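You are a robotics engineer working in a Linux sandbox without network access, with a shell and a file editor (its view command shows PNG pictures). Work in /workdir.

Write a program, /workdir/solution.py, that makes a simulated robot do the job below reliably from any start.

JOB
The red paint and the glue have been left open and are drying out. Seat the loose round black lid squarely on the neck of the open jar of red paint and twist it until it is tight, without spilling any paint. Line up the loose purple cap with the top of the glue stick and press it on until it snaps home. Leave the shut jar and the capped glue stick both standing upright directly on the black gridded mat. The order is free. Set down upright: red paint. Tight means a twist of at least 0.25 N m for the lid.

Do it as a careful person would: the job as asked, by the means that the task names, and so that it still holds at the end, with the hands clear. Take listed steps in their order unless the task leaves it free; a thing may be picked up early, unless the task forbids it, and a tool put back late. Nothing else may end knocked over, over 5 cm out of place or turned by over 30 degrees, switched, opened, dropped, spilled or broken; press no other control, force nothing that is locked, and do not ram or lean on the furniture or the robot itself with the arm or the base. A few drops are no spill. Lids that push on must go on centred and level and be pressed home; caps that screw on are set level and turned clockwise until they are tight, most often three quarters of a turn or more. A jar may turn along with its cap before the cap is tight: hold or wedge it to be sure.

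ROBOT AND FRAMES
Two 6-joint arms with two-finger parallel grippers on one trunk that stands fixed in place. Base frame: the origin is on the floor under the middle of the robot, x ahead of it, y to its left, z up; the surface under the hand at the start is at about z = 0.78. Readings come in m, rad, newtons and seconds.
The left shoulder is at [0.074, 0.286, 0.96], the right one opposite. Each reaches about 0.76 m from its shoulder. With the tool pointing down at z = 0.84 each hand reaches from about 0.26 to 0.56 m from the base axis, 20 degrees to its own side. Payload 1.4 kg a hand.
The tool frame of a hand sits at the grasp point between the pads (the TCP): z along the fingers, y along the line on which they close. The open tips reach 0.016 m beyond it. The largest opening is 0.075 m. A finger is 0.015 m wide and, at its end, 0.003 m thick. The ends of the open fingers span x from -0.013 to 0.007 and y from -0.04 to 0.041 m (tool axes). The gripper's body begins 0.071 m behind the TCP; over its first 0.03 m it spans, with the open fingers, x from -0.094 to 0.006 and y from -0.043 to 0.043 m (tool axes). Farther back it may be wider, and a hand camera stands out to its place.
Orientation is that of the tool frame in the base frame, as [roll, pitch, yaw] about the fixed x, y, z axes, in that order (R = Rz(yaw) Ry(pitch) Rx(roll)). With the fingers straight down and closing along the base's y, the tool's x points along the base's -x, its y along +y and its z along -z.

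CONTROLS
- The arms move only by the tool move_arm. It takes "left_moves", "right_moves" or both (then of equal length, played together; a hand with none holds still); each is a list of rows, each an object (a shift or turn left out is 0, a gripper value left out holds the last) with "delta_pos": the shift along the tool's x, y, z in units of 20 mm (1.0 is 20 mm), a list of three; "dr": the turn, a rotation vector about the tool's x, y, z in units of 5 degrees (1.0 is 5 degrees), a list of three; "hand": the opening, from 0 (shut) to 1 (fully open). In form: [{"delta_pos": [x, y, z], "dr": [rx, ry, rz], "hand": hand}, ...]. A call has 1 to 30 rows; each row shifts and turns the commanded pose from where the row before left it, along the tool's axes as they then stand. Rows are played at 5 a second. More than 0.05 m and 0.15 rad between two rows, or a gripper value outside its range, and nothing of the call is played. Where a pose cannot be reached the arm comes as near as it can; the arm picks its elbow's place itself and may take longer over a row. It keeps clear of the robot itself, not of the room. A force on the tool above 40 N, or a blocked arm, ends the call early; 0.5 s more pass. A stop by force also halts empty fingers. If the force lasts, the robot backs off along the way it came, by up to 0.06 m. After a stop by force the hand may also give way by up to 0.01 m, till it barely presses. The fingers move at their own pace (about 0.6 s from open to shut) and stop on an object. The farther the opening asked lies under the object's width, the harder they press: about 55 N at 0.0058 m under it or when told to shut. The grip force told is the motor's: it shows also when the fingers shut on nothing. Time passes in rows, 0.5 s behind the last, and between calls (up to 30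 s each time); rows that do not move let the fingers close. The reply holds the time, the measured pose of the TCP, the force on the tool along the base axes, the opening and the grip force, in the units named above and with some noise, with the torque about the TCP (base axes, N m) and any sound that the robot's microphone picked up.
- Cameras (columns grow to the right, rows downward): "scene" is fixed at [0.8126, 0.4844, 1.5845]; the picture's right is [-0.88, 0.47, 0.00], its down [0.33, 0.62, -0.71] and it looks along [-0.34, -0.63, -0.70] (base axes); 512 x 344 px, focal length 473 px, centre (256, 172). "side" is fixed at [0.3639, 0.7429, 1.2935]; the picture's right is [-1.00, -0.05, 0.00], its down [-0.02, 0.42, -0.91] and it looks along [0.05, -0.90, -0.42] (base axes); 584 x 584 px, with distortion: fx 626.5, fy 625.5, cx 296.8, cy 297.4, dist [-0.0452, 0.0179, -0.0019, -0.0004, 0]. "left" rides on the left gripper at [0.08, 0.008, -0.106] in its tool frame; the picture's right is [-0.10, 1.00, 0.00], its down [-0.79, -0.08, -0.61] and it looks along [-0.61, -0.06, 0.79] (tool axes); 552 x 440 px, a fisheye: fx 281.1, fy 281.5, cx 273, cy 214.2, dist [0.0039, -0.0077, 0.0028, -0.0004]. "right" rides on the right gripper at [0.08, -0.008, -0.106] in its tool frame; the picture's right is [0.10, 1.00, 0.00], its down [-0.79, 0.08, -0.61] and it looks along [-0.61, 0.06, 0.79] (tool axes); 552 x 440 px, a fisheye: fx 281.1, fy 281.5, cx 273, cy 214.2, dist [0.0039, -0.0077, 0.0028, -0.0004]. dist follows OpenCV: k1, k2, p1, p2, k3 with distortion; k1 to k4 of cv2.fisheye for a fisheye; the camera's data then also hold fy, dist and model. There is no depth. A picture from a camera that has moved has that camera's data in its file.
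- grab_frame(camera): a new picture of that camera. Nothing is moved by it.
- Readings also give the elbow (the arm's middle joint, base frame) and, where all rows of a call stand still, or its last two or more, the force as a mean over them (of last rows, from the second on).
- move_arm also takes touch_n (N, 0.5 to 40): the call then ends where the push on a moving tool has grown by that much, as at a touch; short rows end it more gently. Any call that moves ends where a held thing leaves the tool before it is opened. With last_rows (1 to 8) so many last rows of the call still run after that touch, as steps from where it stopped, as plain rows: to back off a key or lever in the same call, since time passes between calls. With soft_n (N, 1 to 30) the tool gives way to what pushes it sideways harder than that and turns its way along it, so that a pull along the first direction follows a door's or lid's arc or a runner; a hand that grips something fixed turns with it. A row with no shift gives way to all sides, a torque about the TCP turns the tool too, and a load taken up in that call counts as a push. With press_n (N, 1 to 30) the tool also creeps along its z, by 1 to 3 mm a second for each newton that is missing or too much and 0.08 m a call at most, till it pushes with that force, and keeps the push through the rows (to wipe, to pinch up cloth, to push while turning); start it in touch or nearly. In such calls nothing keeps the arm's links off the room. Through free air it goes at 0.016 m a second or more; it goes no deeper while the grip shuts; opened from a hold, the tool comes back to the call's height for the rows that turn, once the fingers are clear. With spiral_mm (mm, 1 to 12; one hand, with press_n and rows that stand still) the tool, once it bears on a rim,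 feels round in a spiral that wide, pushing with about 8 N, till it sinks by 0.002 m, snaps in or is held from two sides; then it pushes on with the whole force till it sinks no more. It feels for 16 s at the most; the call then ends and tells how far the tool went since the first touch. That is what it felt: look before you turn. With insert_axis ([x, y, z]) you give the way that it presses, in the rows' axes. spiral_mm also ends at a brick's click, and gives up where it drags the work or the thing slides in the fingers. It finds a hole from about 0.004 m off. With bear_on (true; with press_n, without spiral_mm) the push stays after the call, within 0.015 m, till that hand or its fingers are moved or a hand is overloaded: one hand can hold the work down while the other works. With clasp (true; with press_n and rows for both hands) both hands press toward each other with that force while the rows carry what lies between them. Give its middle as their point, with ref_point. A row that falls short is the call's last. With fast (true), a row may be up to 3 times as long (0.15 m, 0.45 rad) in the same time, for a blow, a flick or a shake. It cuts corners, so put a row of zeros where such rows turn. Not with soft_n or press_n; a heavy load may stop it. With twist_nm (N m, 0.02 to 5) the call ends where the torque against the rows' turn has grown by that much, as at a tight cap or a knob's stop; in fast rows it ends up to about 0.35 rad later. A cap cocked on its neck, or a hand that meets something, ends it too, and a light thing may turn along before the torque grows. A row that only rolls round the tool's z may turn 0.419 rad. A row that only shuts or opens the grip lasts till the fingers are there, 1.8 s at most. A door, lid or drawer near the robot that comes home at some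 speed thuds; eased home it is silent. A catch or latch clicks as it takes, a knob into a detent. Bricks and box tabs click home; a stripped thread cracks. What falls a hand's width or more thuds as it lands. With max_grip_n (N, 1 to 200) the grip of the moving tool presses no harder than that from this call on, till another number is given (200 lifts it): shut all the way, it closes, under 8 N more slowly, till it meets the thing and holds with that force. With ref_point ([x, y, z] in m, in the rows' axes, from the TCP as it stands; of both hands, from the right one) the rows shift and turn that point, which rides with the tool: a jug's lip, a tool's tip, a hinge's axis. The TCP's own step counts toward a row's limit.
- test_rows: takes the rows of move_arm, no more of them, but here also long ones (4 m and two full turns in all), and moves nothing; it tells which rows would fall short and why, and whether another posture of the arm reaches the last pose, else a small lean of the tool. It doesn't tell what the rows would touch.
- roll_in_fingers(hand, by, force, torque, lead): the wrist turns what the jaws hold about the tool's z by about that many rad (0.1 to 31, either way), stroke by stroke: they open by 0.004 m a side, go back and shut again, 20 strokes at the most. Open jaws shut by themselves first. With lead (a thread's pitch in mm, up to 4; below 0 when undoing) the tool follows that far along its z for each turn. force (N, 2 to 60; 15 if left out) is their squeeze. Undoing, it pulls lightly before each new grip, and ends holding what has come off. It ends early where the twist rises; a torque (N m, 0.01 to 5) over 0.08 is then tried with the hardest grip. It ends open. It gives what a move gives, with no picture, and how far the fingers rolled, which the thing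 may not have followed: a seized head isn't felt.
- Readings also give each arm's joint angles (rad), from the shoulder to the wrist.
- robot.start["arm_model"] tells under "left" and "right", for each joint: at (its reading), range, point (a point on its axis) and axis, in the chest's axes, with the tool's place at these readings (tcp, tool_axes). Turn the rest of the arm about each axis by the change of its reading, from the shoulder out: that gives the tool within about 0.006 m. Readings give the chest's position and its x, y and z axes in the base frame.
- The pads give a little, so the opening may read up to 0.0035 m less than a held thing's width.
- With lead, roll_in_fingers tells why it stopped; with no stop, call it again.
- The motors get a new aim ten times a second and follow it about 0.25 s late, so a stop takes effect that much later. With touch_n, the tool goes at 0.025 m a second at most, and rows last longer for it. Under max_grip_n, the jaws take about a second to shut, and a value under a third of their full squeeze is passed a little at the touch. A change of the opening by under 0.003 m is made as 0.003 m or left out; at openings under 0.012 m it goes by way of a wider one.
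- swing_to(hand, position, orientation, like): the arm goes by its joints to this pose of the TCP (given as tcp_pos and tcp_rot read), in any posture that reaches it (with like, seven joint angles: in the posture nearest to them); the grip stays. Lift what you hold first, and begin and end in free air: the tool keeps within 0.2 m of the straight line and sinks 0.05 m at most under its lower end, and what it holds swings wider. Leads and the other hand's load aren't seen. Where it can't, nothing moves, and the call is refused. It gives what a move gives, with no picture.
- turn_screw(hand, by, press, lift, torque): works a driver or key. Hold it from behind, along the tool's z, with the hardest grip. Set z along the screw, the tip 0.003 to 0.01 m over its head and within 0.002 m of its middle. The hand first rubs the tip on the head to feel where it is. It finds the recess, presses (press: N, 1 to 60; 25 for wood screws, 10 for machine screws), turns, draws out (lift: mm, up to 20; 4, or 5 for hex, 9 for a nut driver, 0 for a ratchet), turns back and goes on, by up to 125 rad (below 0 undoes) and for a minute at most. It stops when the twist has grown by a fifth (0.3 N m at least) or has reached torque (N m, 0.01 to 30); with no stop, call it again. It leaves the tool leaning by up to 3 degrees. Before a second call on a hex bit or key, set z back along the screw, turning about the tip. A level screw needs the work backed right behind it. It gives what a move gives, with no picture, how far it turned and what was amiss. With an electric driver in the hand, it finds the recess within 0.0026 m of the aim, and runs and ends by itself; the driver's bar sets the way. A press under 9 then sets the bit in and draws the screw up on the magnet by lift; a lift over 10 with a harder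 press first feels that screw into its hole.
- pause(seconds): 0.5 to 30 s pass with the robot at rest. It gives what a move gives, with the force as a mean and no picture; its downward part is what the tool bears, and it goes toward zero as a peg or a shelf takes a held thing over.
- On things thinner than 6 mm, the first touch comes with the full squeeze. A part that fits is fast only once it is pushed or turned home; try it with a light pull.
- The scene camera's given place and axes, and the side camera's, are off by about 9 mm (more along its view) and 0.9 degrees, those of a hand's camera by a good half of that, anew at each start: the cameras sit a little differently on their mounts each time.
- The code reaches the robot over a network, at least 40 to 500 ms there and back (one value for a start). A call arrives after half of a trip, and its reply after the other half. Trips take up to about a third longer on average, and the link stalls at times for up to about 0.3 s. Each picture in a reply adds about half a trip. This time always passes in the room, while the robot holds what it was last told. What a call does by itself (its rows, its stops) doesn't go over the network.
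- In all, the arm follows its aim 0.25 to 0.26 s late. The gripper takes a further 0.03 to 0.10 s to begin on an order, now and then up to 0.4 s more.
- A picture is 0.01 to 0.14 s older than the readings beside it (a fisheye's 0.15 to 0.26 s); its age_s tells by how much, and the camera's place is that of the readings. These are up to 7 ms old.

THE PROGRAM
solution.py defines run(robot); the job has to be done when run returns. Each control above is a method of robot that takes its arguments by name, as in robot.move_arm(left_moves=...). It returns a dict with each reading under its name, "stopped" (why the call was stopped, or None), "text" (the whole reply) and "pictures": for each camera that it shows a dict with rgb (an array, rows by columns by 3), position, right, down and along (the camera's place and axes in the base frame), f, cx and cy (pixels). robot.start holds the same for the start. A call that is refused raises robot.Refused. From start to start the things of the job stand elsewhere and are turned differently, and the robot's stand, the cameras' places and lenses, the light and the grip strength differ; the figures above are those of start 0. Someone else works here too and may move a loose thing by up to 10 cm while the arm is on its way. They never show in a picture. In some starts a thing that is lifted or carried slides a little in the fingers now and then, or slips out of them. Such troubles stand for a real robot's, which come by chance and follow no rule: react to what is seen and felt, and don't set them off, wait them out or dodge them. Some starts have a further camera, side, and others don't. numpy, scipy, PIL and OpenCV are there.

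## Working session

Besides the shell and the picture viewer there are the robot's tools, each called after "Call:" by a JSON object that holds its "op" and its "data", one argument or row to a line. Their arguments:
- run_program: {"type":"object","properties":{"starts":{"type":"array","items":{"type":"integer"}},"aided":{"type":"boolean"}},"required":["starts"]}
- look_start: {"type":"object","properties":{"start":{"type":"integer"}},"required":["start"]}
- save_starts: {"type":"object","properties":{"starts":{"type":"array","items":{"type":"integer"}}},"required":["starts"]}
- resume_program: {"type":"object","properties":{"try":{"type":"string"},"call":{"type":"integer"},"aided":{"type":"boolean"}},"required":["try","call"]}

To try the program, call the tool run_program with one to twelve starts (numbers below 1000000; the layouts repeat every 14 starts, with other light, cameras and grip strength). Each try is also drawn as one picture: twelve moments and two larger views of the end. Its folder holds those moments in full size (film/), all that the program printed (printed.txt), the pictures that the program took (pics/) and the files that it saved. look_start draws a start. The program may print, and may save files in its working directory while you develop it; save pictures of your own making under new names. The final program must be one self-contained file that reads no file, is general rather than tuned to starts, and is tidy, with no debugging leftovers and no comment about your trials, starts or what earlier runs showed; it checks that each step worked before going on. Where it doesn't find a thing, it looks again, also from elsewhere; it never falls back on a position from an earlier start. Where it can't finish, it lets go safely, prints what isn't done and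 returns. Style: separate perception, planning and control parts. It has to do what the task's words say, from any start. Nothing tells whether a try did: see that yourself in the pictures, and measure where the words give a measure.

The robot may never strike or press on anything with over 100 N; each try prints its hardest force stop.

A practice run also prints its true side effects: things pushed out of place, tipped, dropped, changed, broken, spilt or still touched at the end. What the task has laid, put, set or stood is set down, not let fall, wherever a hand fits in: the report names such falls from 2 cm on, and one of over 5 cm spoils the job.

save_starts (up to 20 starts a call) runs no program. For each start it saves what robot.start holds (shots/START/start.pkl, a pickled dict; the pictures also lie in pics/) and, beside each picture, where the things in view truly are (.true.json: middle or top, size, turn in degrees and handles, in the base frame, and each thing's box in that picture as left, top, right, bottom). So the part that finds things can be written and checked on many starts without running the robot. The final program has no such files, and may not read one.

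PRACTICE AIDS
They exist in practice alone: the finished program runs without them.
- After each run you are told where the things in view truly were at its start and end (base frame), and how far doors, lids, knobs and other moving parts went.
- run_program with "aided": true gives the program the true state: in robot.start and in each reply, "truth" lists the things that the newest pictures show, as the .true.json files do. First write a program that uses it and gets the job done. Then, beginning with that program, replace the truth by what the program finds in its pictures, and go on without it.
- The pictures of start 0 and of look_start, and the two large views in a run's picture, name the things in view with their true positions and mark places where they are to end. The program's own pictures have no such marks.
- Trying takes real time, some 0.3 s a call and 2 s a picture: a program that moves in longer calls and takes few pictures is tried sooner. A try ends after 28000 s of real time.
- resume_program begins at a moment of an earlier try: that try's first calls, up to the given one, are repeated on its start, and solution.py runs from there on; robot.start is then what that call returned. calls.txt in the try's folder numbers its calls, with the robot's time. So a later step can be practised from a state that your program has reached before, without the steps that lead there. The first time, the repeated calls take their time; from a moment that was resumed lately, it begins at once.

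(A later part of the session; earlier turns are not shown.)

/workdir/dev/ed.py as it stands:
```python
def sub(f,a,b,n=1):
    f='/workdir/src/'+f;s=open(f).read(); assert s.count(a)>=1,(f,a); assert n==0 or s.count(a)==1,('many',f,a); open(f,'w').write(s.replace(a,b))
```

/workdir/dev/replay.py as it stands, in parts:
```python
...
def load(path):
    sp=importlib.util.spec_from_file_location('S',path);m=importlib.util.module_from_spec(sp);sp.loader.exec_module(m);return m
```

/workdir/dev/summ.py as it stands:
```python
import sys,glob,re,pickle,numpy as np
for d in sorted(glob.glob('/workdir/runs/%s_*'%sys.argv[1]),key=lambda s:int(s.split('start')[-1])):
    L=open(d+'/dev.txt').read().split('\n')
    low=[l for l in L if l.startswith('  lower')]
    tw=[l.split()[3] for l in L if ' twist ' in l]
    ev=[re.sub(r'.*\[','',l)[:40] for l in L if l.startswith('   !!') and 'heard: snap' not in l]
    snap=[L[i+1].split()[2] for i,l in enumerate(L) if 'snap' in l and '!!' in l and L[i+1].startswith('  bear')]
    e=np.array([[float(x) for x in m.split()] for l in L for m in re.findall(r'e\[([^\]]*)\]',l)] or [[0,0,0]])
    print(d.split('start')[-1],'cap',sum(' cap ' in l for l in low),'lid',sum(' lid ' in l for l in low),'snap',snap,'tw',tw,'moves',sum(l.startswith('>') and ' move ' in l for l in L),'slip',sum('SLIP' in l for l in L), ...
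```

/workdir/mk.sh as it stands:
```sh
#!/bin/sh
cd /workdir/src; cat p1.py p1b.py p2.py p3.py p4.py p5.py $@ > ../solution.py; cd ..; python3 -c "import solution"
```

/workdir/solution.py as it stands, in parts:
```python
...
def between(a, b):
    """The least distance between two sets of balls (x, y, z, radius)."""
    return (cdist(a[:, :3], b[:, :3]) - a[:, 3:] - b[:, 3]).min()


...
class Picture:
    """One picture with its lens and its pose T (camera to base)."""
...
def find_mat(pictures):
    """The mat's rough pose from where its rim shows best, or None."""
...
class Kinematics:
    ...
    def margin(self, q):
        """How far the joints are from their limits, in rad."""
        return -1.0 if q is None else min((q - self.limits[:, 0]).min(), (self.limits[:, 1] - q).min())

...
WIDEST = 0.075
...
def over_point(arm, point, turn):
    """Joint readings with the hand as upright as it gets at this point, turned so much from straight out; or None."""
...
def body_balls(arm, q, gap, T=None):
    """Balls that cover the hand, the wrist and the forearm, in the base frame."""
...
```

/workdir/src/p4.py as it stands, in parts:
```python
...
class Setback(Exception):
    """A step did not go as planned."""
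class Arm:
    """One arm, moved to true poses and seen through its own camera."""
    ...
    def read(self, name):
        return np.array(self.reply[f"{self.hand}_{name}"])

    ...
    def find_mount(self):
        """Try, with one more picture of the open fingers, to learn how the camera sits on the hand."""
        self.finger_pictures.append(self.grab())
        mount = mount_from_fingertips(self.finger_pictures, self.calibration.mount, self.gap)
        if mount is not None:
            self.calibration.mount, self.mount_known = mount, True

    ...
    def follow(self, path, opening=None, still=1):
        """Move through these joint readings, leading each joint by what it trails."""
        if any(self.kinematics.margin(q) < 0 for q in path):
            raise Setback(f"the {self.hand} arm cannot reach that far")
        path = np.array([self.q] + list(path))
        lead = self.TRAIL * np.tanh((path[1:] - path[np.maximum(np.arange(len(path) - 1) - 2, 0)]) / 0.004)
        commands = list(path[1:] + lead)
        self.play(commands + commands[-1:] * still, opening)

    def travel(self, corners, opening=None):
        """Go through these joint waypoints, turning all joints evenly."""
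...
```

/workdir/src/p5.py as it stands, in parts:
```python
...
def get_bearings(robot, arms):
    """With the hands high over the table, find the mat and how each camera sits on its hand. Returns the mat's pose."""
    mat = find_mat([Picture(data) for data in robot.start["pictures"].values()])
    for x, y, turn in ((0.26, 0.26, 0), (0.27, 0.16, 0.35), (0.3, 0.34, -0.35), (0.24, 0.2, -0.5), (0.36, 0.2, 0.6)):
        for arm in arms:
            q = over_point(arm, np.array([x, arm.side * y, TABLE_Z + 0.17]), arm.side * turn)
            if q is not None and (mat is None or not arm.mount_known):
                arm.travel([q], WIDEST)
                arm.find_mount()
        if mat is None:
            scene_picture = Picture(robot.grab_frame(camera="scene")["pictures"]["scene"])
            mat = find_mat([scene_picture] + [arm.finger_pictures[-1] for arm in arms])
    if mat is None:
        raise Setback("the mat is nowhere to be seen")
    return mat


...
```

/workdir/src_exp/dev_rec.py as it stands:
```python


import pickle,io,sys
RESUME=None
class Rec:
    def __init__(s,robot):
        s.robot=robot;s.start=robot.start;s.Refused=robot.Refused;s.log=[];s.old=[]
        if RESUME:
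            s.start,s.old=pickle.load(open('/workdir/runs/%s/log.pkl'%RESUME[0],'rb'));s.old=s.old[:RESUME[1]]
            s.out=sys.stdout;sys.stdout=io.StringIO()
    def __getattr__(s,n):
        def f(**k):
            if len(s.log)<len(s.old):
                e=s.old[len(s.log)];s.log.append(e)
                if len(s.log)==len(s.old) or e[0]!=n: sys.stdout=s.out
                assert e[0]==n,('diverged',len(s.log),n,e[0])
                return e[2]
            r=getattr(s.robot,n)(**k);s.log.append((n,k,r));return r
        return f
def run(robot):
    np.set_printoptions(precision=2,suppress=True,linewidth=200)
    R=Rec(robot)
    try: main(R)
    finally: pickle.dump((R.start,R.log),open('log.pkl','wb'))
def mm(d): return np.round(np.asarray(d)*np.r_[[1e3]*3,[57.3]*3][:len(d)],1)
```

```bash
cd /workdir && python3 - <<'E'
import sys;sys.path.insert(0,'dev')
from ed import sub
sub('p4.py','''        """Move through these joint readings, leading each joint by what it trails."""
        if any(self.kinematics.margin(q) < 0 for q in path):
            raise Setback(f"the {self.hand} arm cannot reach that far")
''','''        """Move through these joint readings, leading each joint by what it trails.

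        A joint that rests a little past its limit may move, as long as it goes no farther out."""
        least = min(0.0, self.kinematics.margin(self.q)) - 0.001
        if any(q is None or self.kinematics.margin(q) < least for q in path):
            raise Setback(f"the {self.hand} arm cannot reach that far")
''')
sub('p5.py','''                arm.travel([q], WIDEST)
                arm.find_mount()
''','''                with contextlib.suppress(Setback):      # a look from where the hand got to does as well
                    arm.travel([q], WIDEST)
                arm.find_mount()
''')
E
./mk.sh; cat > dev/opening.py <<'E'
"""opening.py : the opening phase, offline, on all saved starts"""
import sys,pickle,glob,json,numpy as np;sys.path.insert(0,'/workdir')
import solution as S
from multiprocessing import Pool
np.set_printoptions(precision=3,suppress=True,linewidth=200)
class R: pass
def work(d):
    r=R();r.start=pickle.load(open(d+'/start.pkl','rb'));arms=[S.Arm(r,h) for h in ('left','right')]
    mat=S.find_mat([S.Picture(x) for x in r.start['pictures'].values()]);true=None
    for f in glob.glob(d+'/pics/*.true.json'):
        j=json.load(open(f));j=j if isinstance(j,list) else next(v for v in j.values() if isinstance(v,list))
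        for t in j:
            if t['name']=='glass craft mat': true=t.get('centre',t.get('top'))
    err=np.nan if mat is None or true is None else 1e3*np.linalg.norm(mat[:2,3]-true[:2])
    yaw=np.nan if mat is None else np.degrees(np.arctan2(mat[1,0],mat[0,0]))
    ik=max(np.abs(a.q-a.read('joint angles')[S.JOINTS]).max() for a in arms);apart=9;now={a:a.q for a in arms}
    for a,b in (arms,arms[::-1]):
        q=S.over_point(a,np.array([.26,a.side*.26,S.TABLE_Z+.17]),0)
        apart=min(apart,min(S.between(S.body_balls(a,x,.075),S.body_balls(b,now[b],.075)) for x in np.linspace(a.q,q,12)));now[a]=q
    return d.split('/')[-1],[err,yaw,ik,apart,*[a.kinematics.margin(a.q) for a in arms],*arms[0].reading[:3,3],*arms[1].reading[:3,3],*[a.gap for a in arms],mat is None]
if __name__=='__main__':
    res=Pool(2).map(work,sorted(glob.glob('/workdir/shots/*')));v=np.array([x[1] for x in res],float)
    for i,n in enumerate('mat_err mat_yaw ik apart marginL marginR Lx Ly Lz Rx Ry Rz gapL gapR nomat'.split()):
        print('%-8s min %.3f (%s) median %.3f max %.3f (%s)'%(n,np.nanmin(v[:,i]),res[np.nanargmin(v[:,i])][0],np.nanmedian(v[:,i]),np.nanmax(v[:,i]),res[np.nanargmax(v[:,i])][0]))
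    print(len(res),'starts; past a limit:',[(x[0],round(min(x[1][4:6]),3)) for x in res if min(x[1][4:6])<0.002]);print('mat err > 18:',[(x[0],round(x[1][0]),round(x[1][1])) for x in res if x[1][0]>18 or abs(x[1][1])>1.5])
E
OMP_NUM_THREADS=1 python3 dev/opening.py
```

```text
mat_err  min 0.000 (1051) median 11.180 max 35.000 (1034)
mat_yaw  min -2.000 (1007) median 0.000 max 2.000 (1004)
ik       min 0.001 (1034) median 0.002 max 0.004 (7)
apart    min -0.008 (16) median 0.085 max 0.357 (1055)
marginL  min -0.005 (77) median 0.056 max 0.091 (1059)
marginR  min 0.041 (1042) median 0.067 max 0.080 (19)
Lx       min 0.247 (1000) median 0.265 max 0.306 (1014)
Ly       min 0.036 (1008) median 0.091 max 0.476 (1000)
Lz       min 1.013 (1045) median 1.017 max 1.018 (8)
Rx       min 0.250 (1016) median 0.286 max 0.322 (14)
Ry       min -0.253 (1008) median -0.162 max -0.068 (1042)
Rz       min 1.015 (1004) median 1.016 max 1.020 (1026)
gapL     min 0.075 (10) median 0.075 max 0.075 (1046)
gapR     min 0.075 (10) median 0.075 max 0.075 (1046)
nomat    min 0.000 (0) median 0.000 max 0.000 (0)
81 starts; past a limit: [('1029', np.float64(-0.003)), ('1057', np.float64(-0.003)), ('77', np.float64(-0.005))]
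mat err > 18: [('1', 29, 1), ('1004', 21, 2), ('1005', 21, -1), ('1007', 30, -2), ('1008', 18, 0), ('1011', 32, 1), ('1013', 30, -1), ('1022', 22, -1), ('1023', 22, 0), ('1033', 27, 1), ('1034', 35, 0), ('1036', 20, 0), ('1038', 25, 0), ('1043', 25, 2), ('1044', 21, 0), ('1054', 21, 0), ('1058', 18, 0), ('16', 21, 0), ('17', 20, 0), ('19', 22, 0), ('3', 21, 0), ('5', 22, 0), ('6', 21, 1), ('7', 18, 1)]
```

```bash
cd /workdir && ./mk.sh dev_rec.py && cp solution.py dev/sol035.py
```

```text
(no output)
```

Call:
{"op": "run_program", "data": {
  "starts": [77,1029,1057,1034,1011,1007,1004,1043,1000,1042],
  "aided": true
}}

```text
start 77: the program ran to its end; ended at 496 s after 224 calls; force stops 0; side effects: none; picture: runs/039_start77/film.png
truly, at the start (base frame, m): brick red paint jar middle [0.329, -0.081, 0.809], turned 20.0 degrees; glass craft mat top [0.645, -0.1, 0.786], turned -90.0 degrees; glue stick middle [0.406, -0.114, 0.82], turned 60.0 degrees; glue stick cap middle [0.38, -0.25, 0.793], turned -90.0 degrees; lid middle [0.38, 0.1, 0.786], turned -90.0 degrees; brown crayon twist knob middle [0.497, -0.244, 0.794], turned to 1260.0 degrees (shut 0.0, open 1260.0); brown crayon middle [0.529, -0.204, 0.794], turned -129.0 degrees; brown crayon stick middle [0.563, -0.162, 0.794], slid to 0.028 (shut 0.0, open 0.028); glazed brick panel middle [0.525, 0.23, 0.782], turned -85.0 degrees; brown crayon cap middle [0.63, -0.29, 0.806], turned -90.0 degrees; wet paste panel middle [0.52, -0.425, 0.782], turned -96.0 degrees; glass craft mat middle [0.645, -0.1, 0.783], turned -90.0 degrees; ruined brick wall panel middle [0.663, -0.145, 0.79], turned -104.0 degrees
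truly, at the end (base frame, m): brick red paint jar middle [0.535, 0.085, 0.815], turned 43.0 degrees; glass craft mat top [0.645, -0.1, 0.786], turned -90.0 degrees; glue stick middle [0.52, -0.112, 0.826], turned 54.0 degrees; wet paste panel middle [0.52, -0.425, 0.782], turned -96.0 degrees; blank grey board middle [0.515, 0.38, 0.781], turned -93.0 degrees; paste spreader middle [0.525, 0.5, 0.784], turned -12.0 degrees; brown crayon twist knob middle [0.497, -0.244, 0.794], turned to 1260.0 degrees (shut 0.0, open 1260.0); blank grey board middle [0.605, 0.385, 0.781], turned -86.0 degrees; glazed brick panel middle [0.525, 0.23, 0.782], turned -85.0 degrees; brown crayon middle [0.529, -0.204, 0.794], turned -129.0 degrees; heat tool switch middle [0.595, -0.641, 0.84], slid to -0.0 (shut 0.0, open 0.014); brown crayon cap middle [0.63, -0.29, 0.806], turned -90.0 degrees; heat tool middle [0.599, -0.624, 0.807], turned -102.0 degrees; glue stick cap middle [0.52, -0.112, 0.862], turned -73.0 degrees; brown crayon stick middle [0.563, -0.162, 0.794], slid to 0.028 (shut 0.0, open 0.028); backing board middle [0.62, 0.245, 0.781], turned -94.0 degrees
truly, parts that move: brown crayon twist knob turns from 0 (shut) to 1260 (open) degrees: 1260 at the start, 1260 to 1260 on the way, 1260 at the end; brown crayon stick slides from 0 (shut) to 28 (open) mm: 28 at the start, 28 to 28 on the way, 28 at the end; heat tool switch slides from 0 (shut) to 14 (open) mm: -0 at the start, -0 to -0 on the way, -0 at the end; press crank turns from -10 (shut) to 739 (open) degrees: 0 at the start, 0 to 0 on the way, 0 at the end; white crayon twist knob turns from 0 (shut) to 1260 (open) degrees: 630 at the start, 630 to 630 on the way, 630 at the end; black crayon twist knob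 turns from 0 (shut) to 1260 (open) degrees: 630 at the start, 630 to 630 on the way, 630 at the end
Setback: the left arm stopped: stopped in row 17 (left hand): the held thing left the tool; the commanded pose
Done: jar and glue stick are shut and stand on the mat.

start 1029: the program ran to its end; ended at 404 s after 213 calls; force stops 0; side effects: none; picture: runs/039_start1029/film.png
truly, at the start (base frame, m): brick red paint jar middle [0.329, -0.081, 0.809], turned 20.0 degrees; glass craft mat top [0.645, -0.1, 0.786], turned -90.0 degrees; glue stick middle [0.406, -0.114, 0.82], turned 60.0 degrees; glue stick cap middle [0.38, -0.25, 0.793], turned -90.0 degrees; lid middle [0.38, 0.1, 0.786], turned -90.0 degrees; brown crayon twist knob middle [0.497, -0.244, 0.794], turned to 1260.0 degrees (shut 0.0, open 1260.0); brown crayon middle [0.529, -0.204, 0.794], turned -129.0 degrees; brown crayon stick middle [0.563, -0.162, 0.794], slid to 0.028 (shut 0.0, open 0.028); wet paste panel middle [0.52, -0.425, 0.782], turned -96.0 degrees; brown crayon cap middle [0.63, -0.29, 0.806], turned -90.0 degrees; glazed brick panel middle [0.525, 0.23, 0.782], turned -85.0 degrees; ruined brick wall panel middle [0.663, -0.145, 0.79], turned -104.0 degrees; glass craft mat middle [0.645, -0.1, 0.783], turned -90.0 degrees
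truly, at the end (base frame, m): brick red paint jar middle [0.537, 0.083, 0.815], turned -2.0 degrees; glass craft mat top [0.645, -0.1, 0.786], turned -90.0 degrees; glue stick middle [0.52, -0.117, 0.826], turned 68.0 degrees; wet paste panel middle [0.52, -0.425, 0.782], turned -96.0 degrees; blank grey board middle [0.515, 0.38, 0.781], turned -93.0 degrees; brown crayon twist knob middle [0.497, -0.244, 0.794], turned to 1260.0 degrees (shut 0.0, open 1260.0); blank grey board middle [0.605, 0.385, 0.781], turned -86.0 degrees; glazed brick panel middle [0.525, 0.23, 0.782], turned -85.0 degrees; brown crayon middle [0.529, -0.204, 0.794], turned -129.0 degrees; heat tool switch middle [0.595, -0.641, 0.84], slid to -0.0 (shut 0.0, open 0.014); brown crayon cap middle [0.63, -0.29, 0.806], turned -90.0 degrees; glue stick cap middle [0.52, -0.117, 0.862], turned -64.0 degrees; heat tool middle [0.599, -0.624, 0.807], turned -102.0 degrees; press crank middle [0.715, 0.557, 0.92], turned to 0.0 degrees (shut -10.0, open 739.0); backing board middle [0.62, 0.245, 0.781], turned -94.0 degrees; brown crayon stick middle [0.563, -0.162, 0.794], slid to 0.028 (shut 0.0, open 0.028)
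truly, parts that move: brown crayon twist knob turns from 0 (shut) to 1260 (open) degrees: 1260 at the start, 1260 to 1260 on the way, 1260 at the end; brown crayon stick slides from 0 (shut) to 28 (open) mm: 28 at the start, 28 to 28 on the way, 28 at the end; heat tool switch slides from 0 (shut) to 14 (open) mm: -0 at the start, -0 to -0 on the way, -0 at the end; press crank turns from -10 (shut) to 739 (open) degrees: 0 at the start, 0 to 0 on the way, 0 at the end; white crayon twist knob turns from 0 (shut) to 1260 (open) degrees: 630 at the start, 630 to 630 on the way, 630 at the end; green crayon twist knob turns from 0 (shut) to 1260 (open) degrees: 630 at the start, 630 to 630 on the way, 630 at the end; yellow crayon twist knob turns from 0 (shut) to 1260 (open) degrees: 630 at the start, 630 to 630 on the way, 630 at the end; black crayon twist knob turns from 0 (shut) to 1260 (open) degrees: 630 at the start, 630 to 630 on the way, 630 at the end
Done: jar and glue stick are shut and stand on the mat.

start 1057: the program ran to its end; ended at 404 s after 202 calls; force stops 0; side effects: none; picture: runs/039_start1057/film.png
truly, at the start (base frame, m): brick red paint jar middle [0.329, -0.081, 0.809], turned 20.0 degrees; glass craft mat top [0.645, -0.1, 0.786], turned -90.0 degrees; glue stick middle [0.406, -0.114, 0.82], turned 60.0 degrees; glue stick cap middle [0.38, -0.25, 0.793], turned -90.0 degrees; lid middle [0.38, 0.1, 0.786], turned -90.0 degrees; brown crayon twist knob middle [0.497, -0.244, 0.794], turned to 1260.0 degrees (shut 0.0, open 1260.0); brown crayon middle [0.529, -0.204, 0.794], turned -129.0 degrees; brown crayon stick middle [0.563, -0.162, 0.794], slid to 0.028 (shut 0.0, open 0.028); wet paste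 panel middle [0.52, -0.425, 0.782], turned -96.0 degrees; brown crayon cap middle [0.63, -0.29, 0.806], turned -90.0 degrees; glazed brick panel middle [0.525, 0.23, 0.782], turned -85.0 degrees; ruined brick wall panel middle [0.663, -0.145, 0.79], turned -104.0 degrees; glass craft mat middle [0.645, -0.1, 0.783], turned -90.0 degrees
truly, at the end (base frame, m): brick red paint jar middle [0.534, 0.085, 0.815], turned -4.0 degrees; glass craft mat top [0.645, -0.1, 0.786], turned -90.0 degrees; glue stick middle [0.518, -0.112, 0.826], turned 68.0 degrees; wet paste panel middle [0.52, -0.425, 0.782], turned -96.0 degrees; blank grey board middle [0.515, 0.38, 0.781], turned -93.0 degrees; paste spreader middle [0.525, 0.5, 0.784], turned -12.0 degrees; brown crayon twist knob middle [0.497, -0.244, 0.794], turned to 1260.0 degrees (shut 0.0, open 1260.0); blank grey board middle [0.605, 0.385, 0.781], turned -86.0 degrees; glazed brick panel middle [0.525, 0.23, 0.782], turned -85.0 degrees; brown crayon middle [0.529, -0.204, 0.794], turned -129.0 degrees; heat tool switch middle [0.595, -0.641, 0.84], slid to -0.0 (shut 0.0, open 0.014); brown crayon cap middle [0.63, -0.29, 0.806], turned -90.0 degrees; heat tool middle [0.599, -0.624, 0.807], turned -102.0 degrees; glue stick cap middle [0.518, -0.112, 0.862], turned -63.0 degrees; press crank middle [0.715, 0.557, 0.92], turned to 0.0 degrees (shut -10.0, open 739.0); brown crayon stick middle [0.563, -0.162, 0.794], slid to 0.028 (shut 0.0, open 0.028)
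truly, parts that move: brown crayon twist knob turns from 0 (shut) to 1260 (open) degrees: 1260 at the start, 1260 to 1260 on the way, 1260 at the end; brown crayon stick slides from 0 (shut) to 28 (open) mm: 28 at the start, 28 to 28 on the way, 28 at the end; heat tool switch slides from 0 (shut) to 14 (open) mm: -0 at the start, -0 to -0 on the way, -0 at the end; white crayon twist knob turns from 0 (shut) to 1260 (open) degrees: 630 at the start, 630 to 630 on the way, 630 at the end; press crank turns from -10 (shut) to 739 (open) degrees: 0 at the start, 0 to 0 on the way, 0 at the end; black crayon twist knob turns from 0 (shut) to 1260 (open) degrees: 630 at the start, 630 to 630 on the way, 630 at the end
Done: jar and glue stick are shut and stand on the mat.

start 1034: the program ran to its end; ended at 386 s after 227 calls; force stops 0; side effects: none; picture: runs/039_start1034/film.png
truly, at the start (base frame, m): brick red paint jar middle [0.326, 0.137, 0.809], turned 9.0 degrees; glass craft mat top [0.695, 0.0, 0.786], turned -90.0 degrees; glue stick middle [0.415, 0.014, 0.82], turned 38.0 degrees; lid middle [0.43, 0.2, 0.786], turned -90.0 degrees; glue stick cap middle [0.43, -0.15, 0.793], turned -90.0 degrees; brown crayon twist knob middle [0.547, -0.144, 0.794], turned to 1260.0 degrees (shut 0.0, open 1260.0); brown crayon middle [0.579, -0.104, 0.794], turned -129.0 degrees; glazed brick panel middle [0.575, 0.33, 0.782], turned -85.0 degrees; brown crayon stick middle [0.613, -0.062, 0.794], slid to 0.028 (shut 0.0, open 0.028)
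truly, at the end (base frame, m): brick red paint jar middle [0.579, 0.086, 0.815], turned -36.0 degrees; glass craft mat top [0.695, 0.0, 0.786], turned -90.0 degrees; glue stick middle [0.568, 0.195, 0.826], turned 65.0 degrees; blank grey board middle [0.565, 0.48, 0.781], turned -93.0 degrees; glazed brick panel middle [0.575, 0.33, 0.782], turned -85.0 degrees; wet paste panel middle [0.57, -0.325, 0.782], turned -96.0 degrees; glue stick cap middle [0.568, 0.195, 0.862], turned -43.0 degrees; heat tool switch middle [0.645, -0.541, 0.84], slid to -0.0 (shut 0.0, open 0.014); heat tool middle [0.649, -0.524, 0.807], turned -102.0 degrees; paste spreader middle [0.575, 0.6, 0.784], turned -12.0 degrees; blank grey board middle [0.655, 0.485, 0.781], turned -86.0 degrees; backing board middle [0.67, 0.345, 0.781], turned -94.0 degrees; brown crayon twist knob middle [0.547, -0.144, 0.794], turned to 1260.0 degrees (shut 0.0, open 1260.0); lid middle [0.579, 0.086, 0.841], turned -59.0 degrees
truly, parts that move: brown crayon twist knob turns from 0 (shut) to 1260 (open) degrees: 1260 at the start, 1260 to 1260 on the way, 1260 at the end; brown crayon stick slides from 0 (shut) to 28 (open) mm: 28 at the start, 28 to 28 on the way, 28 at the end; heat tool switch slides from 0 (shut) to 14 (open) mm: -0 at the start, -0 to -0 on the way, -0 at the end; white crayon twist knob turns from 0 (shut) to 1260 (open) degrees: 630 at the start, 630 to 630 on the way, 630 at the end; black crayon twist knob turns from 0 (shut) to 1260 (open) degrees: 630 at the start, 630 to 630 on the way, 630 at the end
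Done: jar and glue stick are shut and stand on the mat.

start 1011: the program ran to its end; ended at 483 s after 215 calls; force stops 0; side effects: none; picture: runs/039_start1011/film.png
truly, at the start (base frame, m): brick red paint jar middle [0.337, -0.041, 0.809], turned -170.0 degrees; glass craft mat top [0.645, -0.05, 0.786], turned -90.0 degrees; glue stick middle [0.375, -0.126, 0.82], turned 72.0 degrees; glue stick cap middle [0.38, -0.2, 0.793], turned -90.0 degrees; lid middle [0.38, 0.15, 0.786], turned -90.0 degrees; brown crayon twist knob middle [0.497, -0.194, 0.794], turned to 1260.0 degrees (shut 0.0, open 1260.0); brown crayon middle [0.529, -0.154, 0.794], turned -129.0 degrees; brown crayon stick middle [0.563, -0.112, 0.794], slid to 0.028 (shut 0.0, open 0.028); wet paste panel middle [0.52, -0.375, 0.782], turned -96.0 degrees; brown crayon cap middle [0.63, -0.24, 0.806], turned -90.0 degrees; glazed brick panel middle [0.525, 0.28, 0.782], turned -85.0 degrees; glass craft mat middle [0.645, -0.05, 0.783], turned -90.0 degrees; ruined brick wall panel middle [0.663, -0.095, 0.79], turned -104.0 degrees
truly, at the end (base frame, m): brick red paint jar middle [0.53, 0.112, 0.815], turned 166.0 degrees; glass craft mat top [0.645, -0.05, 0.786], turned -90.0 degrees; glue stick middle [0.546, -0.248, 0.826], turned 50.0 degrees; blank grey board middle [0.515, 0.43, 0.781], turned -93.0 degrees; wet paste panel middle [0.52, -0.375, 0.782], turned -96.0 degrees; glue stick cap middle [0.546, -0.248, 0.862], turned -41.0 degrees; paste spreader middle [0.525, 0.55, 0.784], turned -12.0 degrees; glazed brick panel middle [0.525, 0.28, 0.782], turned -85.0 degrees; heat tool switch middle [0.595, -0.591, 0.84], slid to -0.0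 (shut 0.0, open 0.014); blank grey board middle [0.605, 0.435, 0.781], turned -86.0 degrees; brown crayon twist knob middle [0.497, -0.194, 0.794], turned to 1260.0 degrees (shut 0.0, open 1260.0); heat tool middle [0.599, -0.574, 0.807], turned -102.0 degrees; backing board middle [0.62, 0.295, 0.781], turned -94.0 degrees; brown crayon middle [0.529, -0.154, 0.794], turned -129.0 degrees; brown crayon cap middle [0.63, -0.24, 0.806], turned -90.0 degrees; lid middle [0.53, 0.112, 0.841], turned -51.0 degrees
truly, parts that move: brown crayon twist knob turns from 0 (shut) to 1260 (open) degrees: 1260 at the start, 1260 to 1260 on the way, 1260 at the end; brown crayon stick slides from 0 (shut) to 28 (open) mm: 28 at the start, 28 to 28 on the way, 28 at the end; heat tool switch slides from 0 (shut) to 14 (open) mm: -0 at the start, -0 to -0 on the way, -0 at the end; white crayon twist knob turns from 0 (shut) to 1260 (open) degrees: 630 at the start, 630 to 630 on the way, 630 at the end; press crank turns from -10 (shut) to 739 (open) degrees: 0 at the start, 0 to 0 on the way, 0 at the end; red crayon twist knob turns from 0 (shut) to 1260 (open) degrees: 630 at the start, 630 to 630 on the way, 630 at the end
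Done: jar and glue stick are shut and stand on the mat.

start 1007: the program ran to its end; ended at 410 s after 210 calls; force stops 0; side effects: none; picture: runs/039_start1007/film.png
truly, at the start (base frame, m): brick red paint jar middle [0.413, -0.018, 0.809], turned 45.0 degrees; glass craft mat top [0.695, -0.05, 0.786], turned -90.0 degrees; glue stick middle [0.421, -0.136, 0.82], turned 106.0 degrees; glue stick cap middle [0.43, -0.2, 0.793], turned -90.0 degrees; lid middle [0.43, 0.15, 0.786], turned -90.0 degrees; brown crayon twist knob middle [0.547, -0.194, 0.794], turned to 1260.0 degrees (shut 0.0, open 1260.0); brown crayon middle [0.579, -0.154, 0.794], turned -129.0 degrees; brown crayon stick middle [0.613, -0.112, 0.794], slid to 0.028 (shut 0.0, open 0.028); wet paste panel middle [0.57, -0.375, 0.782], turned -96.0 degrees; brown crayon cap middle [0.68, -0.24, 0.806], turned -90.0 degrees; glazed brick panel middle [0.575, 0.28, 0.782], turned -85.0 degrees
truly, at the end (base frame, m): brick red paint jar middle [0.582, 0.136, 0.815], turned 17.0 degrees; glass craft mat top [0.695, -0.05, 0.786], turned -90.0 degrees; glue stick middle [0.565, -0.253, 0.826], turned 86.0 degrees; glue stick cap middle [0.565, -0.253, 0.862], turned -40.0 degrees; blank grey board middle [0.565, 0.43, 0.781], turned -93.0 degrees; wet paste panel middle [0.57, -0.375, 0.782], turned -96.0 degrees; paste spreader middle [0.575, 0.55, 0.784], turned -12.0 degrees; glazed brick panel middle [0.575, 0.28, 0.782], turned -85.0 degrees; heat tool switch middle [0.645, -0.591, 0.84], slid to -0.0 (shut 0.0, open 0.014); brown crayon twist knob middle [0.547, -0.194, 0.794], turned to 1260.0 degrees (shut 0.0, open 1260.0); blank grey board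 middle [0.655, 0.435, 0.781], turned -86.0 degrees; heat tool middle [0.649, -0.574, 0.807], turned -102.0 degrees; lid middle [0.582, 0.136, 0.842], turned -44.0 degrees; backing board middle [0.67, 0.295, 0.781], turned -94.0 degrees; brown crayon middle [0.579, -0.154, 0.794], turned -129.0 degrees; brown crayon cap middle [0.68, -0.24, 0.806], turned -90.0 degrees
truly, parts that move: brown crayon twist knob turns from 0 (shut) to 1260 (open) degrees: 1260 at the start, 1260 to 1260 on the way, 1260 at the end; brown crayon stick slides from 0 (shut) to 28 (open) mm: 28 at the start, 28 to 28 on the way, 28 at the end; heat tool switch slides from 0 (shut) to 14 (open) mm: -0 at the start, -0 to -0 on the way, -0 at the end; white crayon twist knob turns from 0 (shut) to 1260 (open) degrees: 630 at the start, 630 to 630 on the way, 630 at the end; black crayon twist knob turns from 0 (shut) to 1260 (open) degrees: 630 at the start, 630 to 630 on the way, 630 at the end
Done: jar and glue stick are shut and stand on the mat.

start 1004: the program ran to its end; ended at 431 s after 214 calls; force stops 0; side effects: none; picture: runs/039_start1004/film.png
truly, at the start (base frame, m): brick red paint jar middle [0.439, -0.016, 0.809], turned -107.0 degrees; glass craft mat top [0.695, 0.0, 0.786], turned -90.0 degrees; glue stick middle [0.479, -0.13, 0.82], turned -132.0 degrees; glue stick cap middle [0.43, -0.15, 0.793], turned -90.0 degrees; lid middle [0.43, 0.2, 0.786], turned -90.0 degrees; brown crayon twist knob middle [0.547, -0.144, 0.794], turned to 1260.0 degrees (shut 0.0, open 1260.0); brown crayon middle [0.579, -0.104, 0.794], turned -129.0 degrees; brown crayon stick middle [0.613, -0.062, 0.794], slid to 0.028 (shut 0.0, open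 0.028)
truly, at the end (base frame, m): brick red paint jar middle [0.58, 0.123, 0.815], turned -138.0 degrees; glass craft mat top [0.695, 0.0, 0.786], turned -90.0 degrees; glue stick middle [0.566, -0.206, 0.826], turned -143.0 degrees; blank grey board middle [0.565, 0.48, 0.781], turned -93.0 degrees; glazed brick panel middle [0.575, 0.33, 0.782], turned -85.0 degrees; wet paste panel middle [0.57, -0.325, 0.782], turned -96.0 degrees; glue stick cap middle [0.566, -0.206, 0.862], turned -100.0 degrees; heat tool switch middle [0.645, -0.541, 0.84], slid to -0.0 (shut 0.0, open 0.014); heat tool middle [0.649, -0.524, 0.807], turned -102.0 degrees; blank grey board middle [0.655, 0.485, 0.781], turned -86.0 degrees; backing board middle [0.67, 0.345, 0.781], turned -94.0 degrees; brown crayon twist knob middle [0.547, -0.144, 0.794], turned to 1260.0 degrees (shut 0.0, open 1260.0); lid middle [0.58, 0.123, 0.842], turned -48.0 degrees
truly, parts that move: brown crayon twist knob turns from 0 (shut) to 1260 (open) degrees: 1260 at the start, 1260 to 1260 on the way, 1260 at the end; brown crayon stick slides from 0 (shut) to 28 (open) mm: 28 at the start, 28 to 28 on the way, 28 at the end; heat tool switch slides from 0 (shut) to 14 (open) mm: -0 at the start, -0 to -0 on the way, -0 at the end; white crayon twist knob turns from 0 (shut) to 1260 (open) degrees: 630 at the start, 630 to 630 on the way, 630 at the end
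Done: jar and glue stick are shut and stand on the mat.

start 1043: the program ran to its end; ended at 504 s after 257 calls; force stops 0; side effects: none; picture: runs/039_start1043/film.png
truly, at the start (base frame, m): brick red paint jar middle [0.329, -0.081, 0.809], turned 20.0 degrees; glass craft mat top [0.645, -0.1, 0.786], turned -90.0 degrees; glue stick middle [0.406, -0.114, 0.82], turned 60.0 degrees; glue stick cap middle [0.38, -0.25, 0.793], turned -90.0 degrees; lid middle [0.38, 0.1, 0.786], turned -90.0 degrees; brown crayon twist knob middle [0.497, -0.244, 0.794], turned to 1260.0 degrees (shut 0.0, open 1260.0); brown crayon middle [0.529, -0.204, 0.794], turned -129.0 degrees; brown crayon stick middle [0.563, -0.162, 0.794], slid to 0.028 (shut 0.0, open 0.028); wet paste panel middle [0.52, -0.425, 0.782], turned -96.0 degrees; brown crayon cap middle [0.63, -0.29, 0.806], turned -90.0 degrees; glazed brick panel middle [0.525, 0.23, 0.782], turned -85.0 degrees; ruined brick wall panel middle [0.663, -0.145, 0.79], turned -104.0 degrees; glass craft mat middle [0.645, -0.1, 0.783], turned -90.0 degrees
truly, at the end (base frame, m): brick red paint jar middle [0.529, 0.069, 0.815], turned -28.0 degrees; glass craft mat top [0.645, -0.1, 0.786], turned -90.0 degrees; glue stick middle [0.514, -0.101, 0.826], turned 55.0 degrees; wet paste panel middle [0.52, -0.425, 0.782], turned -96.0 degrees; blank grey board middle [0.515, 0.38, 0.781], turned -93.0 degrees; paste spreader middle [0.525, 0.5, 0.784], turned -12.0 degrees; brown crayon twist knob middle [0.497, -0.244, 0.794], turned to 1260.0 degrees (shut 0.0, open 1260.0); blank grey board middle [0.605, 0.385, 0.781], turned -86.0 degrees; glazed brick panel middle [0.525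, 0.23, 0.782], turned -85.0 degrees; brown crayon middle [0.529, -0.204, 0.794], turned -129.0 degrees; heat tool switch middle [0.595, -0.641, 0.84], slid to -0.0 (shut 0.0, open 0.014); brown crayon cap middle [0.63, -0.29, 0.806], turned -90.0 degrees; heat tool middle [0.599, -0.624, 0.807], turned -102.0 degrees; glue stick cap middle [0.514, -0.101, 0.862], turned -73.0 degrees; brown crayon stick middle [0.563, -0.162, 0.794], slid to 0.028 (shut 0.0, open 0.028); backing board middle [0.62, 0.245, 0.781], turned -94.0 degrees
truly, parts that move: brown crayon twist knob turns from 0 (shut) to 1260 (open) degrees: 1260 at the start, 1260 to 1260 on the way, 1260 at the end; brown crayon stick slides from 0 (shut) to 28 (open) mm: 28 at the start, 28 to 28 on the way, 28 at the end; heat tool switch slides from 0 (shut) to 14 (open) mm: -0 at the start, -0 to -0 on the way, -0 at the end; press crank turns from -10 (shut) to 739 (open) degrees: 0 at the start, 0 to 0 on the way, 0 at the end; white crayon twist knob turns from 0 (shut) to 1260 (open) degrees: 630 at the start, 630 to 630 on the way, 630 at the end; black crayon twist knob turns from 0 (shut) to 1260 (open) degrees: 630 at the start, 630 to 630 on the way, 630 at the end
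Setback: the left arm stopped: stopped in row 10 (left hand): the held thing left the tool; the commanded pose
Setback: the left arm stopped: stopped in row 10 (left hand): the held thing left the tool; the commanded pose
Done: jar and glue stick are shut and stand on the mat.

start 1000: the program ran to its end; ended at 397 s after 215 calls; force stops 0; side effects: none; picture: runs/039_start1000/film.png
truly, at the start (base frame, m): brick red paint jar middle [0.412, 0.118, 0.809], turned -66.0 degrees; glass craft mat top [0.745, 0.0, 0.786], turned -90.0 degrees; glue stick middle [0.451, 0.011, 0.82], turned 53.0 degrees; glue stick cap middle [0.48, -0.15, 0.793], turned -90.0 degrees; brown crayon twist knob middle [0.597, -0.144, 0.794], turned to 1260.0 degrees (shut 0.0, open 1260.0); lid middle [0.48, 0.2, 0.786], turned -90.0 degrees; brown crayon middle [0.629, -0.104, 0.794], turned -129.0 degrees; blank grey board middle [0.615, 0.48, 0.781], turned -93.0 degrees
truly, at the end (base frame, m): brick red paint jar middle [0.633, 0.048, 0.815], turned -117.0 degrees; glass craft mat top [0.745, 0.0, 0.786], turned -90.0 degrees; glue stick middle [0.619, 0.156, 0.826], turned 75.0 degrees; blank grey board middle [0.615, 0.48, 0.781], turned -93.0 degrees; glazed brick panel middle [0.625, 0.33, 0.782], turned -85.0 degrees; wet paste panel middle [0.62, -0.325, 0.782], turned -96.0 degrees; glue stick cap middle [0.619, 0.156, 0.862], turned -49.0 degrees; heat tool switch middle [0.695, -0.541, 0.84], slid to -0.0 (shut 0.0, open 0.014); paste spreader middle [0.625, 0.6, 0.784], turned -12.0 degrees; heat tool middle [0.699, -0.524, 0.807], turned -102.0 degrees; blank grey board middle [0.705, 0.485, 0.781], turned -86.0 degrees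; brown crayon twist knob middle [0.597, -0.144, 0.794], turned to 1260.0 degrees (shut 0.0, open 1260.0)
truly, parts that move: brown crayon twist knob turns from 0 (shut) to 1260 (open) degrees: 1260 at the start, 1260 to 1260 on the way, 1260 at the end; heat tool switch slides from 0 (shut) to 14 (open) mm: -0 at the start, -0 to -0 on the way, -0 at the end; brown crayon stick slides from 0 (shut) to 28 (open) mm: 28 at the start, 28 to 28 on the way, 28 at the end; white crayon twist knob turns from 0 (shut) to 1260 (open) degrees: 630 at the start, 630 to 630 on the way, 630 at the end; black crayon twist knob turns from 0 (shut) to 1260 (open) degrees: 630 at the start, 630 to 630 on the way, 630 at the end
Done: jar and glue stick are shut and stand on the mat.

start 1042: the program ran to its end; ended at 394 s after 205 calls; force stops 0; side effects: none; picture: runs/039_start1042/film.png
truly, at the start (base frame, m): brick red paint jar middle [0.412, 0.118, 0.809], turned -66.0 degrees; glass craft mat top [0.745, 0.0, 0.786], turned -90.0 degrees; glue stick middle [0.451, 0.011, 0.82], turned 53.0 degrees; lid middle [0.48, 0.2, 0.786], turned -90.0 degrees; glue stick cap middle [0.48, -0.15, 0.793], turned -90.0 degrees; brown crayon twist knob middle [0.597, -0.144, 0.794], turned to 1260.0 degrees (shut 0.0, open 1260.0); brown crayon middle [0.629, -0.104, 0.794], turned -129.0 degrees; glazed brick panel middle [0.625, 0.33, 0.782], turned -85.0 degrees
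truly, at the end (base frame, m): brick red paint jar middle [0.633, 0.024, 0.815], turned -116.0 degrees; glass craft mat top [0.745, 0.0, 0.786], turned -90.0 degrees; glue stick middle [0.613, 0.135, 0.826], turned 73.0 degrees; blank grey board middle [0.615, 0.48, 0.781], turned -93.0 degrees; glazed brick panel middle [0.625, 0.33, 0.782], turned -85.0 degrees; wet paste panel middle [0.62, -0.325, 0.782], turned -96.0 degrees; heat tool switch middle [0.695, -0.541, 0.84], slid to -0.0 (shut 0.0, open 0.014); paste spreader middle [0.625, 0.6, 0.784], turned -12.0 degrees; glue stick cap middle [0.613, 0.135, 0.862], turned -51.0 degrees; heat tool middle [0.699, -0.524, 0.807], turned -102.0 degrees; blank grey board middle [0.705, 0.485, 0.781], turned -86.0 degrees; brown crayon twist knob middle [0.597, -0.144, 0.794], turned to 1260.0 degrees (shut 0.0, open 1260.0)
truly, parts that move: brown crayon twist knob turns from 0 (shut) to 1260 (open) degrees: 1260 at the start, 1260 to 1260 on the way, 1260 at the end; heat tool switch slides from 0 (shut) to 14 (open) mm: -0 at the start, -0 to -0 on the way, -0 at the end; brown crayon stick slides from 0 (shut) to 28 (open) mm: 28 at the start, 28 to 28 on the way, 28 at the end; white crayon twist knob turns from 0 (shut) to 1260 (open) degrees: 630 at the start, 630 to 630 on the way, 630 at the end
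Done: jar and glue stick are shut and stand on the mat.
```

```bash
cd /workdir && python3 dev/summ.py 039 2>&1 | tail -40; cat mk.sh; wc -l src/*.py
```

```text
77 cap 1 lid 1 snap ['13'] tw ['0.502'] moves 3 slip 0 nolock 1 emax 3.3 rej 0 ["'stopped in row 17 (left hand): the held"]
1000 cap 1 lid 1 snap ['13'] tw ['0.826'] moves 2 slip 0 nolock 4 emax 3.5 rej 1 []
1004 cap 1 lid 2 snap ['13'] tw ['0.521'] moves 2 slip 0 nolock 2 emax 5.7 rej 0 []
1007 cap 1 lid 1 snap ['13'] tw ['0.549'] moves 2 slip 0 nolock 1 emax 4.0 rej 0 []
1011 cap 1 lid 2 snap ['13'] tw ['0.798'] moves 2 slip 0 nolock 3 emax 2.9 rej 1 []
1029 cap 1 lid 2 snap ['13'] tw ['0.520'] moves 2 slip 0 nolock 2 emax 3.3 rej 0 []
1034 cap 1 lid 4 snap ['13'] tw ['0.860'] moves 2 slip 0 nolock 8 emax 3.8 rej 1 []
1042 cap 1 lid 1 snap ['13'] tw ['0.832'] moves 2 slip 0 nolock 2 emax 2.2 rej 0 []
1043 cap 1 lid 1 snap ['13'] tw ['0.503'] moves 4 slip 0 nolock 3 emax 4.8 rej 1 ["'stopped in row 10 (left hand): the held", "'stopped in row 10 (left hand): the held"]
1057 cap 1 lid 1 snap ['13'] tw ['0.589'] moves 2 slip 0 nolock 2 emax 5.1 rej 1 []
#!/bin/sh
cd /workdir/src; cat p1.py p1b.py p2.py p3.py p4.py p5.py $@ > ../solution.py; cd ..; python3 -c "import solution"
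   134 src/dev_rec.py
   651 src/p1.py
   247 src/p1b.py
   139 src/p2.py
   310 src/p3.py
   201 src/p4.py
   531 src/p5.py
    33 src/x1.py
    21 src/x10.py
    24 src/x11.py
    44 src/x2.py
    51 src/x3.py
    22 src/x4.py
    41 src/x5.py
    15 src/x6.py
    53 src/x7.py
    34 src/x8.py
    55 src/x9.py
    30 src/x_common.py
  2636 total
```

```bash
cd /workdir && ls runs/039_start77 runs/039_start1043; cat runs/039_start77/printed.txt | head -40; grep -n -i "left the tool\|Setback\|slip" runs/039_start77/dev.txt | cut -c1-300
```

```text
runs/039_start1043:
calls.txt
dev.txt
film
film.png
log.pkl
pics
printed.txt
solution.py

runs/039_start77:
calls.txt
dev.txt
film
film.png
log.pkl
pics
printed.txt
solution.py
Setback: the left arm stopped: stopped in row 17 (left hand): the held thing left the tool; the commanded pose
Done: jar and glue stick are shut and stand on the mat.
124:   !! 191 move_arm stopped in row 17 (left hand): the held thing left the tool; the commanded pose is now the measured one ['stopped in row 17 (left hand): the held thing left the tool; the commanded pose is now the measured one']
125:Setback: the left arm stopped: stopped in row 17 (left hand): the held thing left the tool; the commanded pose is now the measured one.
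```

```bash
cd /workdir && sed -n 95,175p runs/039_start77/dev.txt | cut -c1-220
```

```text
> 137 take right paint jar
  bear 140 28.0 z -3.0 [ 0.1  1.  26.1] gap 44.1
  bear 142 0 z -0.5 [2.8 2.  1.4] gap 44.1
> 142 release right
  look 145 r lock 1.3/0.1 | jar +116/74/86/100 e[0.0 0.6 0.2] | stick +46/62/84/86 e[0.4 -0.0 -0.2]
> 145 tighten
> 145 find paint jar
> 145 reach right paint jar 0.023 -1.222 -0.698 0.075
  look 147 r lock 1.3/0.3 | jar +116/87/92/100 e[0.8 0.1 0.1] | stick +86/70/97/100 e[0.4 -0.0 -0.2]
  look 149 r lock 0.4/0.1 | jar +75/72/91/100 e[1.1 -0.2 0.1] | stick +71/86/96/55 e[0.6 -0.6 -0.1]
  settle 2 [-0.2 3.1 -2.7] -> [0.4 -0.0 -1.4 -0.3 -0.0 0.2]
> 152 reach left paint jar 0.058 -0.977 1.065 0.060
  look 155 l lock 2.0/0.1 | jar +127/45/88/100 e[0.9 -0.6 -0.6] | stick +92/91/91/100 e[0.6 -0.6 -0.1]
  look 157 l nolock | jar +114/31/86/100 e[1.6 -3.3 -2.2] | stick +107/95/89/100 e[0.6 -0.6 -0.1]
  settle 2 [1.3 -3.7 -4.3] -> [0.1 -0.4 -1.1 0.2 0.1 0.1]
  = 166 twist 0.502 0.0s
  look 175 r lock 0.6/0.2 | jar +104/79/92/100 e[-0.1 -0.6 0.1] | stick +84/69/97/100 e[0.6 -0.6 -0.1]
> 175 find paint jar
> 175 move paint jar <8>
  = 175 transfer (left 0.454 -0.955 [0.54 0.08 0.79] -0.430) 0.1s
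> 177 reach left paint jar 0.058 -0.955 0.454 0.067
  look 180 l lock 0.7/0.1 | jar +158/83/88/100 e[-0.2 1.0 0.0] | stick +67/83/85/90 e[0.6 -0.6 -0.1]
  look 182 l lock 1.5/0.1 | jar +193/83/92/100 e[0.2 1.0 -0.3] | stick +59/83/86/70 e[0.6 -0.6 -0.1]
  settle 4 [0.3 -0.8 -4.7] -> [0.4 0.3 0.8 0.2 0.0 -0.1]
> 186 take left paint jar
> 188 lift left
  look 190 l lock 0.2/0.2 | jar* 160>165/161 e[0.3 1.3 -0.1] t1/1 | stick +80/77/90/100 e[0.6 -0.6 -0.1]
  = 190 transfer (left None None [0.54 0.08 0.79] -0.430) 0.0s
> 190 bring left [0.54 0.08 0.8 ] -0.430 False
   !! 191 move_arm stopped in row 17 (left hand): the held thing left the tool; the commanded pose is now the measured one ['stopped in row 17 (left hand): the held thing left the tool; the commanded pose is now the meas
Setback: the left arm stopped: stopped in row 17 (left hand): the held thing left the tool; the commanded pose is now the measured one.
> 191 clear_hands
> 197 find paint jar
  look 199 l lock 1.0/0.1 | jar +89/72/87/100 +87/70/87/100 e[-0.2 1.1 0.0] | stick +67/79/80/100 e[0.6 -0.6 -0.1]
> 199 move paint jar <8>
  = 199 transfer (left 0.454 -1.223 [0.54 0.08 0.79] -0.168) 0.2s
> 199 reach left paint jar 0.058 -1.223 0.454 0.067
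  look 201 l lock 0.5/0.2 | jar +158/84/92/100 +157/83/92/100 +157/82/92/100 e[0.1 1.5 -0.1] | stick +40/78/85/43 e[0.6 -0.6 -0.1]
  look 203 l lock 0.8/0.1 | jar +153/66/88/100 +153/66/86/100 +142/62/88/100 e[0.1 1.3 -0.2] | stick +37/67/87/51 e[0.6 -0.6 -0.1]
  settle 2 [-0.6 -2.2 -3.0] -> [0.6 -0.0 -0.6 -0.1 -0.1 -0.0]
> 205 take left paint jar
> 207 lift left
  look 209 l lock 0.2/0.2 | jar* 124>131/123 e[0.1 0.7 -0.5] t1/1
  = 209 transfer (left None None [0.54 0.08 0.79] -0.168) 0.0s
> 209 bring left [0.54 0.08 0.8 ] -0.168 False
> 210 set_down left [0.54 0.08 0.79] -0.168 False
  look 211 l lock 1.0/0.2 | jar* 145>149/144 e[0.1 0.2 -0.3] t1/2 | stick +87/78/90/100 e[0.6 -0.6 -0.1]
> 213 release left
  look 216 l lock 0.5/0.1 | jar +125/64/95/100 e[-0.7 0.4 0.0] | stick +82/79/92/100 e[0.6 -0.6 -0.1]
> 216 inspect
  look 218 l lock 1.3/0.1 | jar +84/59/94/100 e[-0.7 0.4 0.0] | stick +55/75/79/88 e[0.6 -0.6 -0.1]
  look 222 r lock 0.5/0.1 | jar +60/70/78/94 e[-0.7 0.4 0.0] | stick +79/72/95/100 e[0.6 -0.6 -0.1]
Done: jar and glue stick are shut and stand on the mat.
END 224
```

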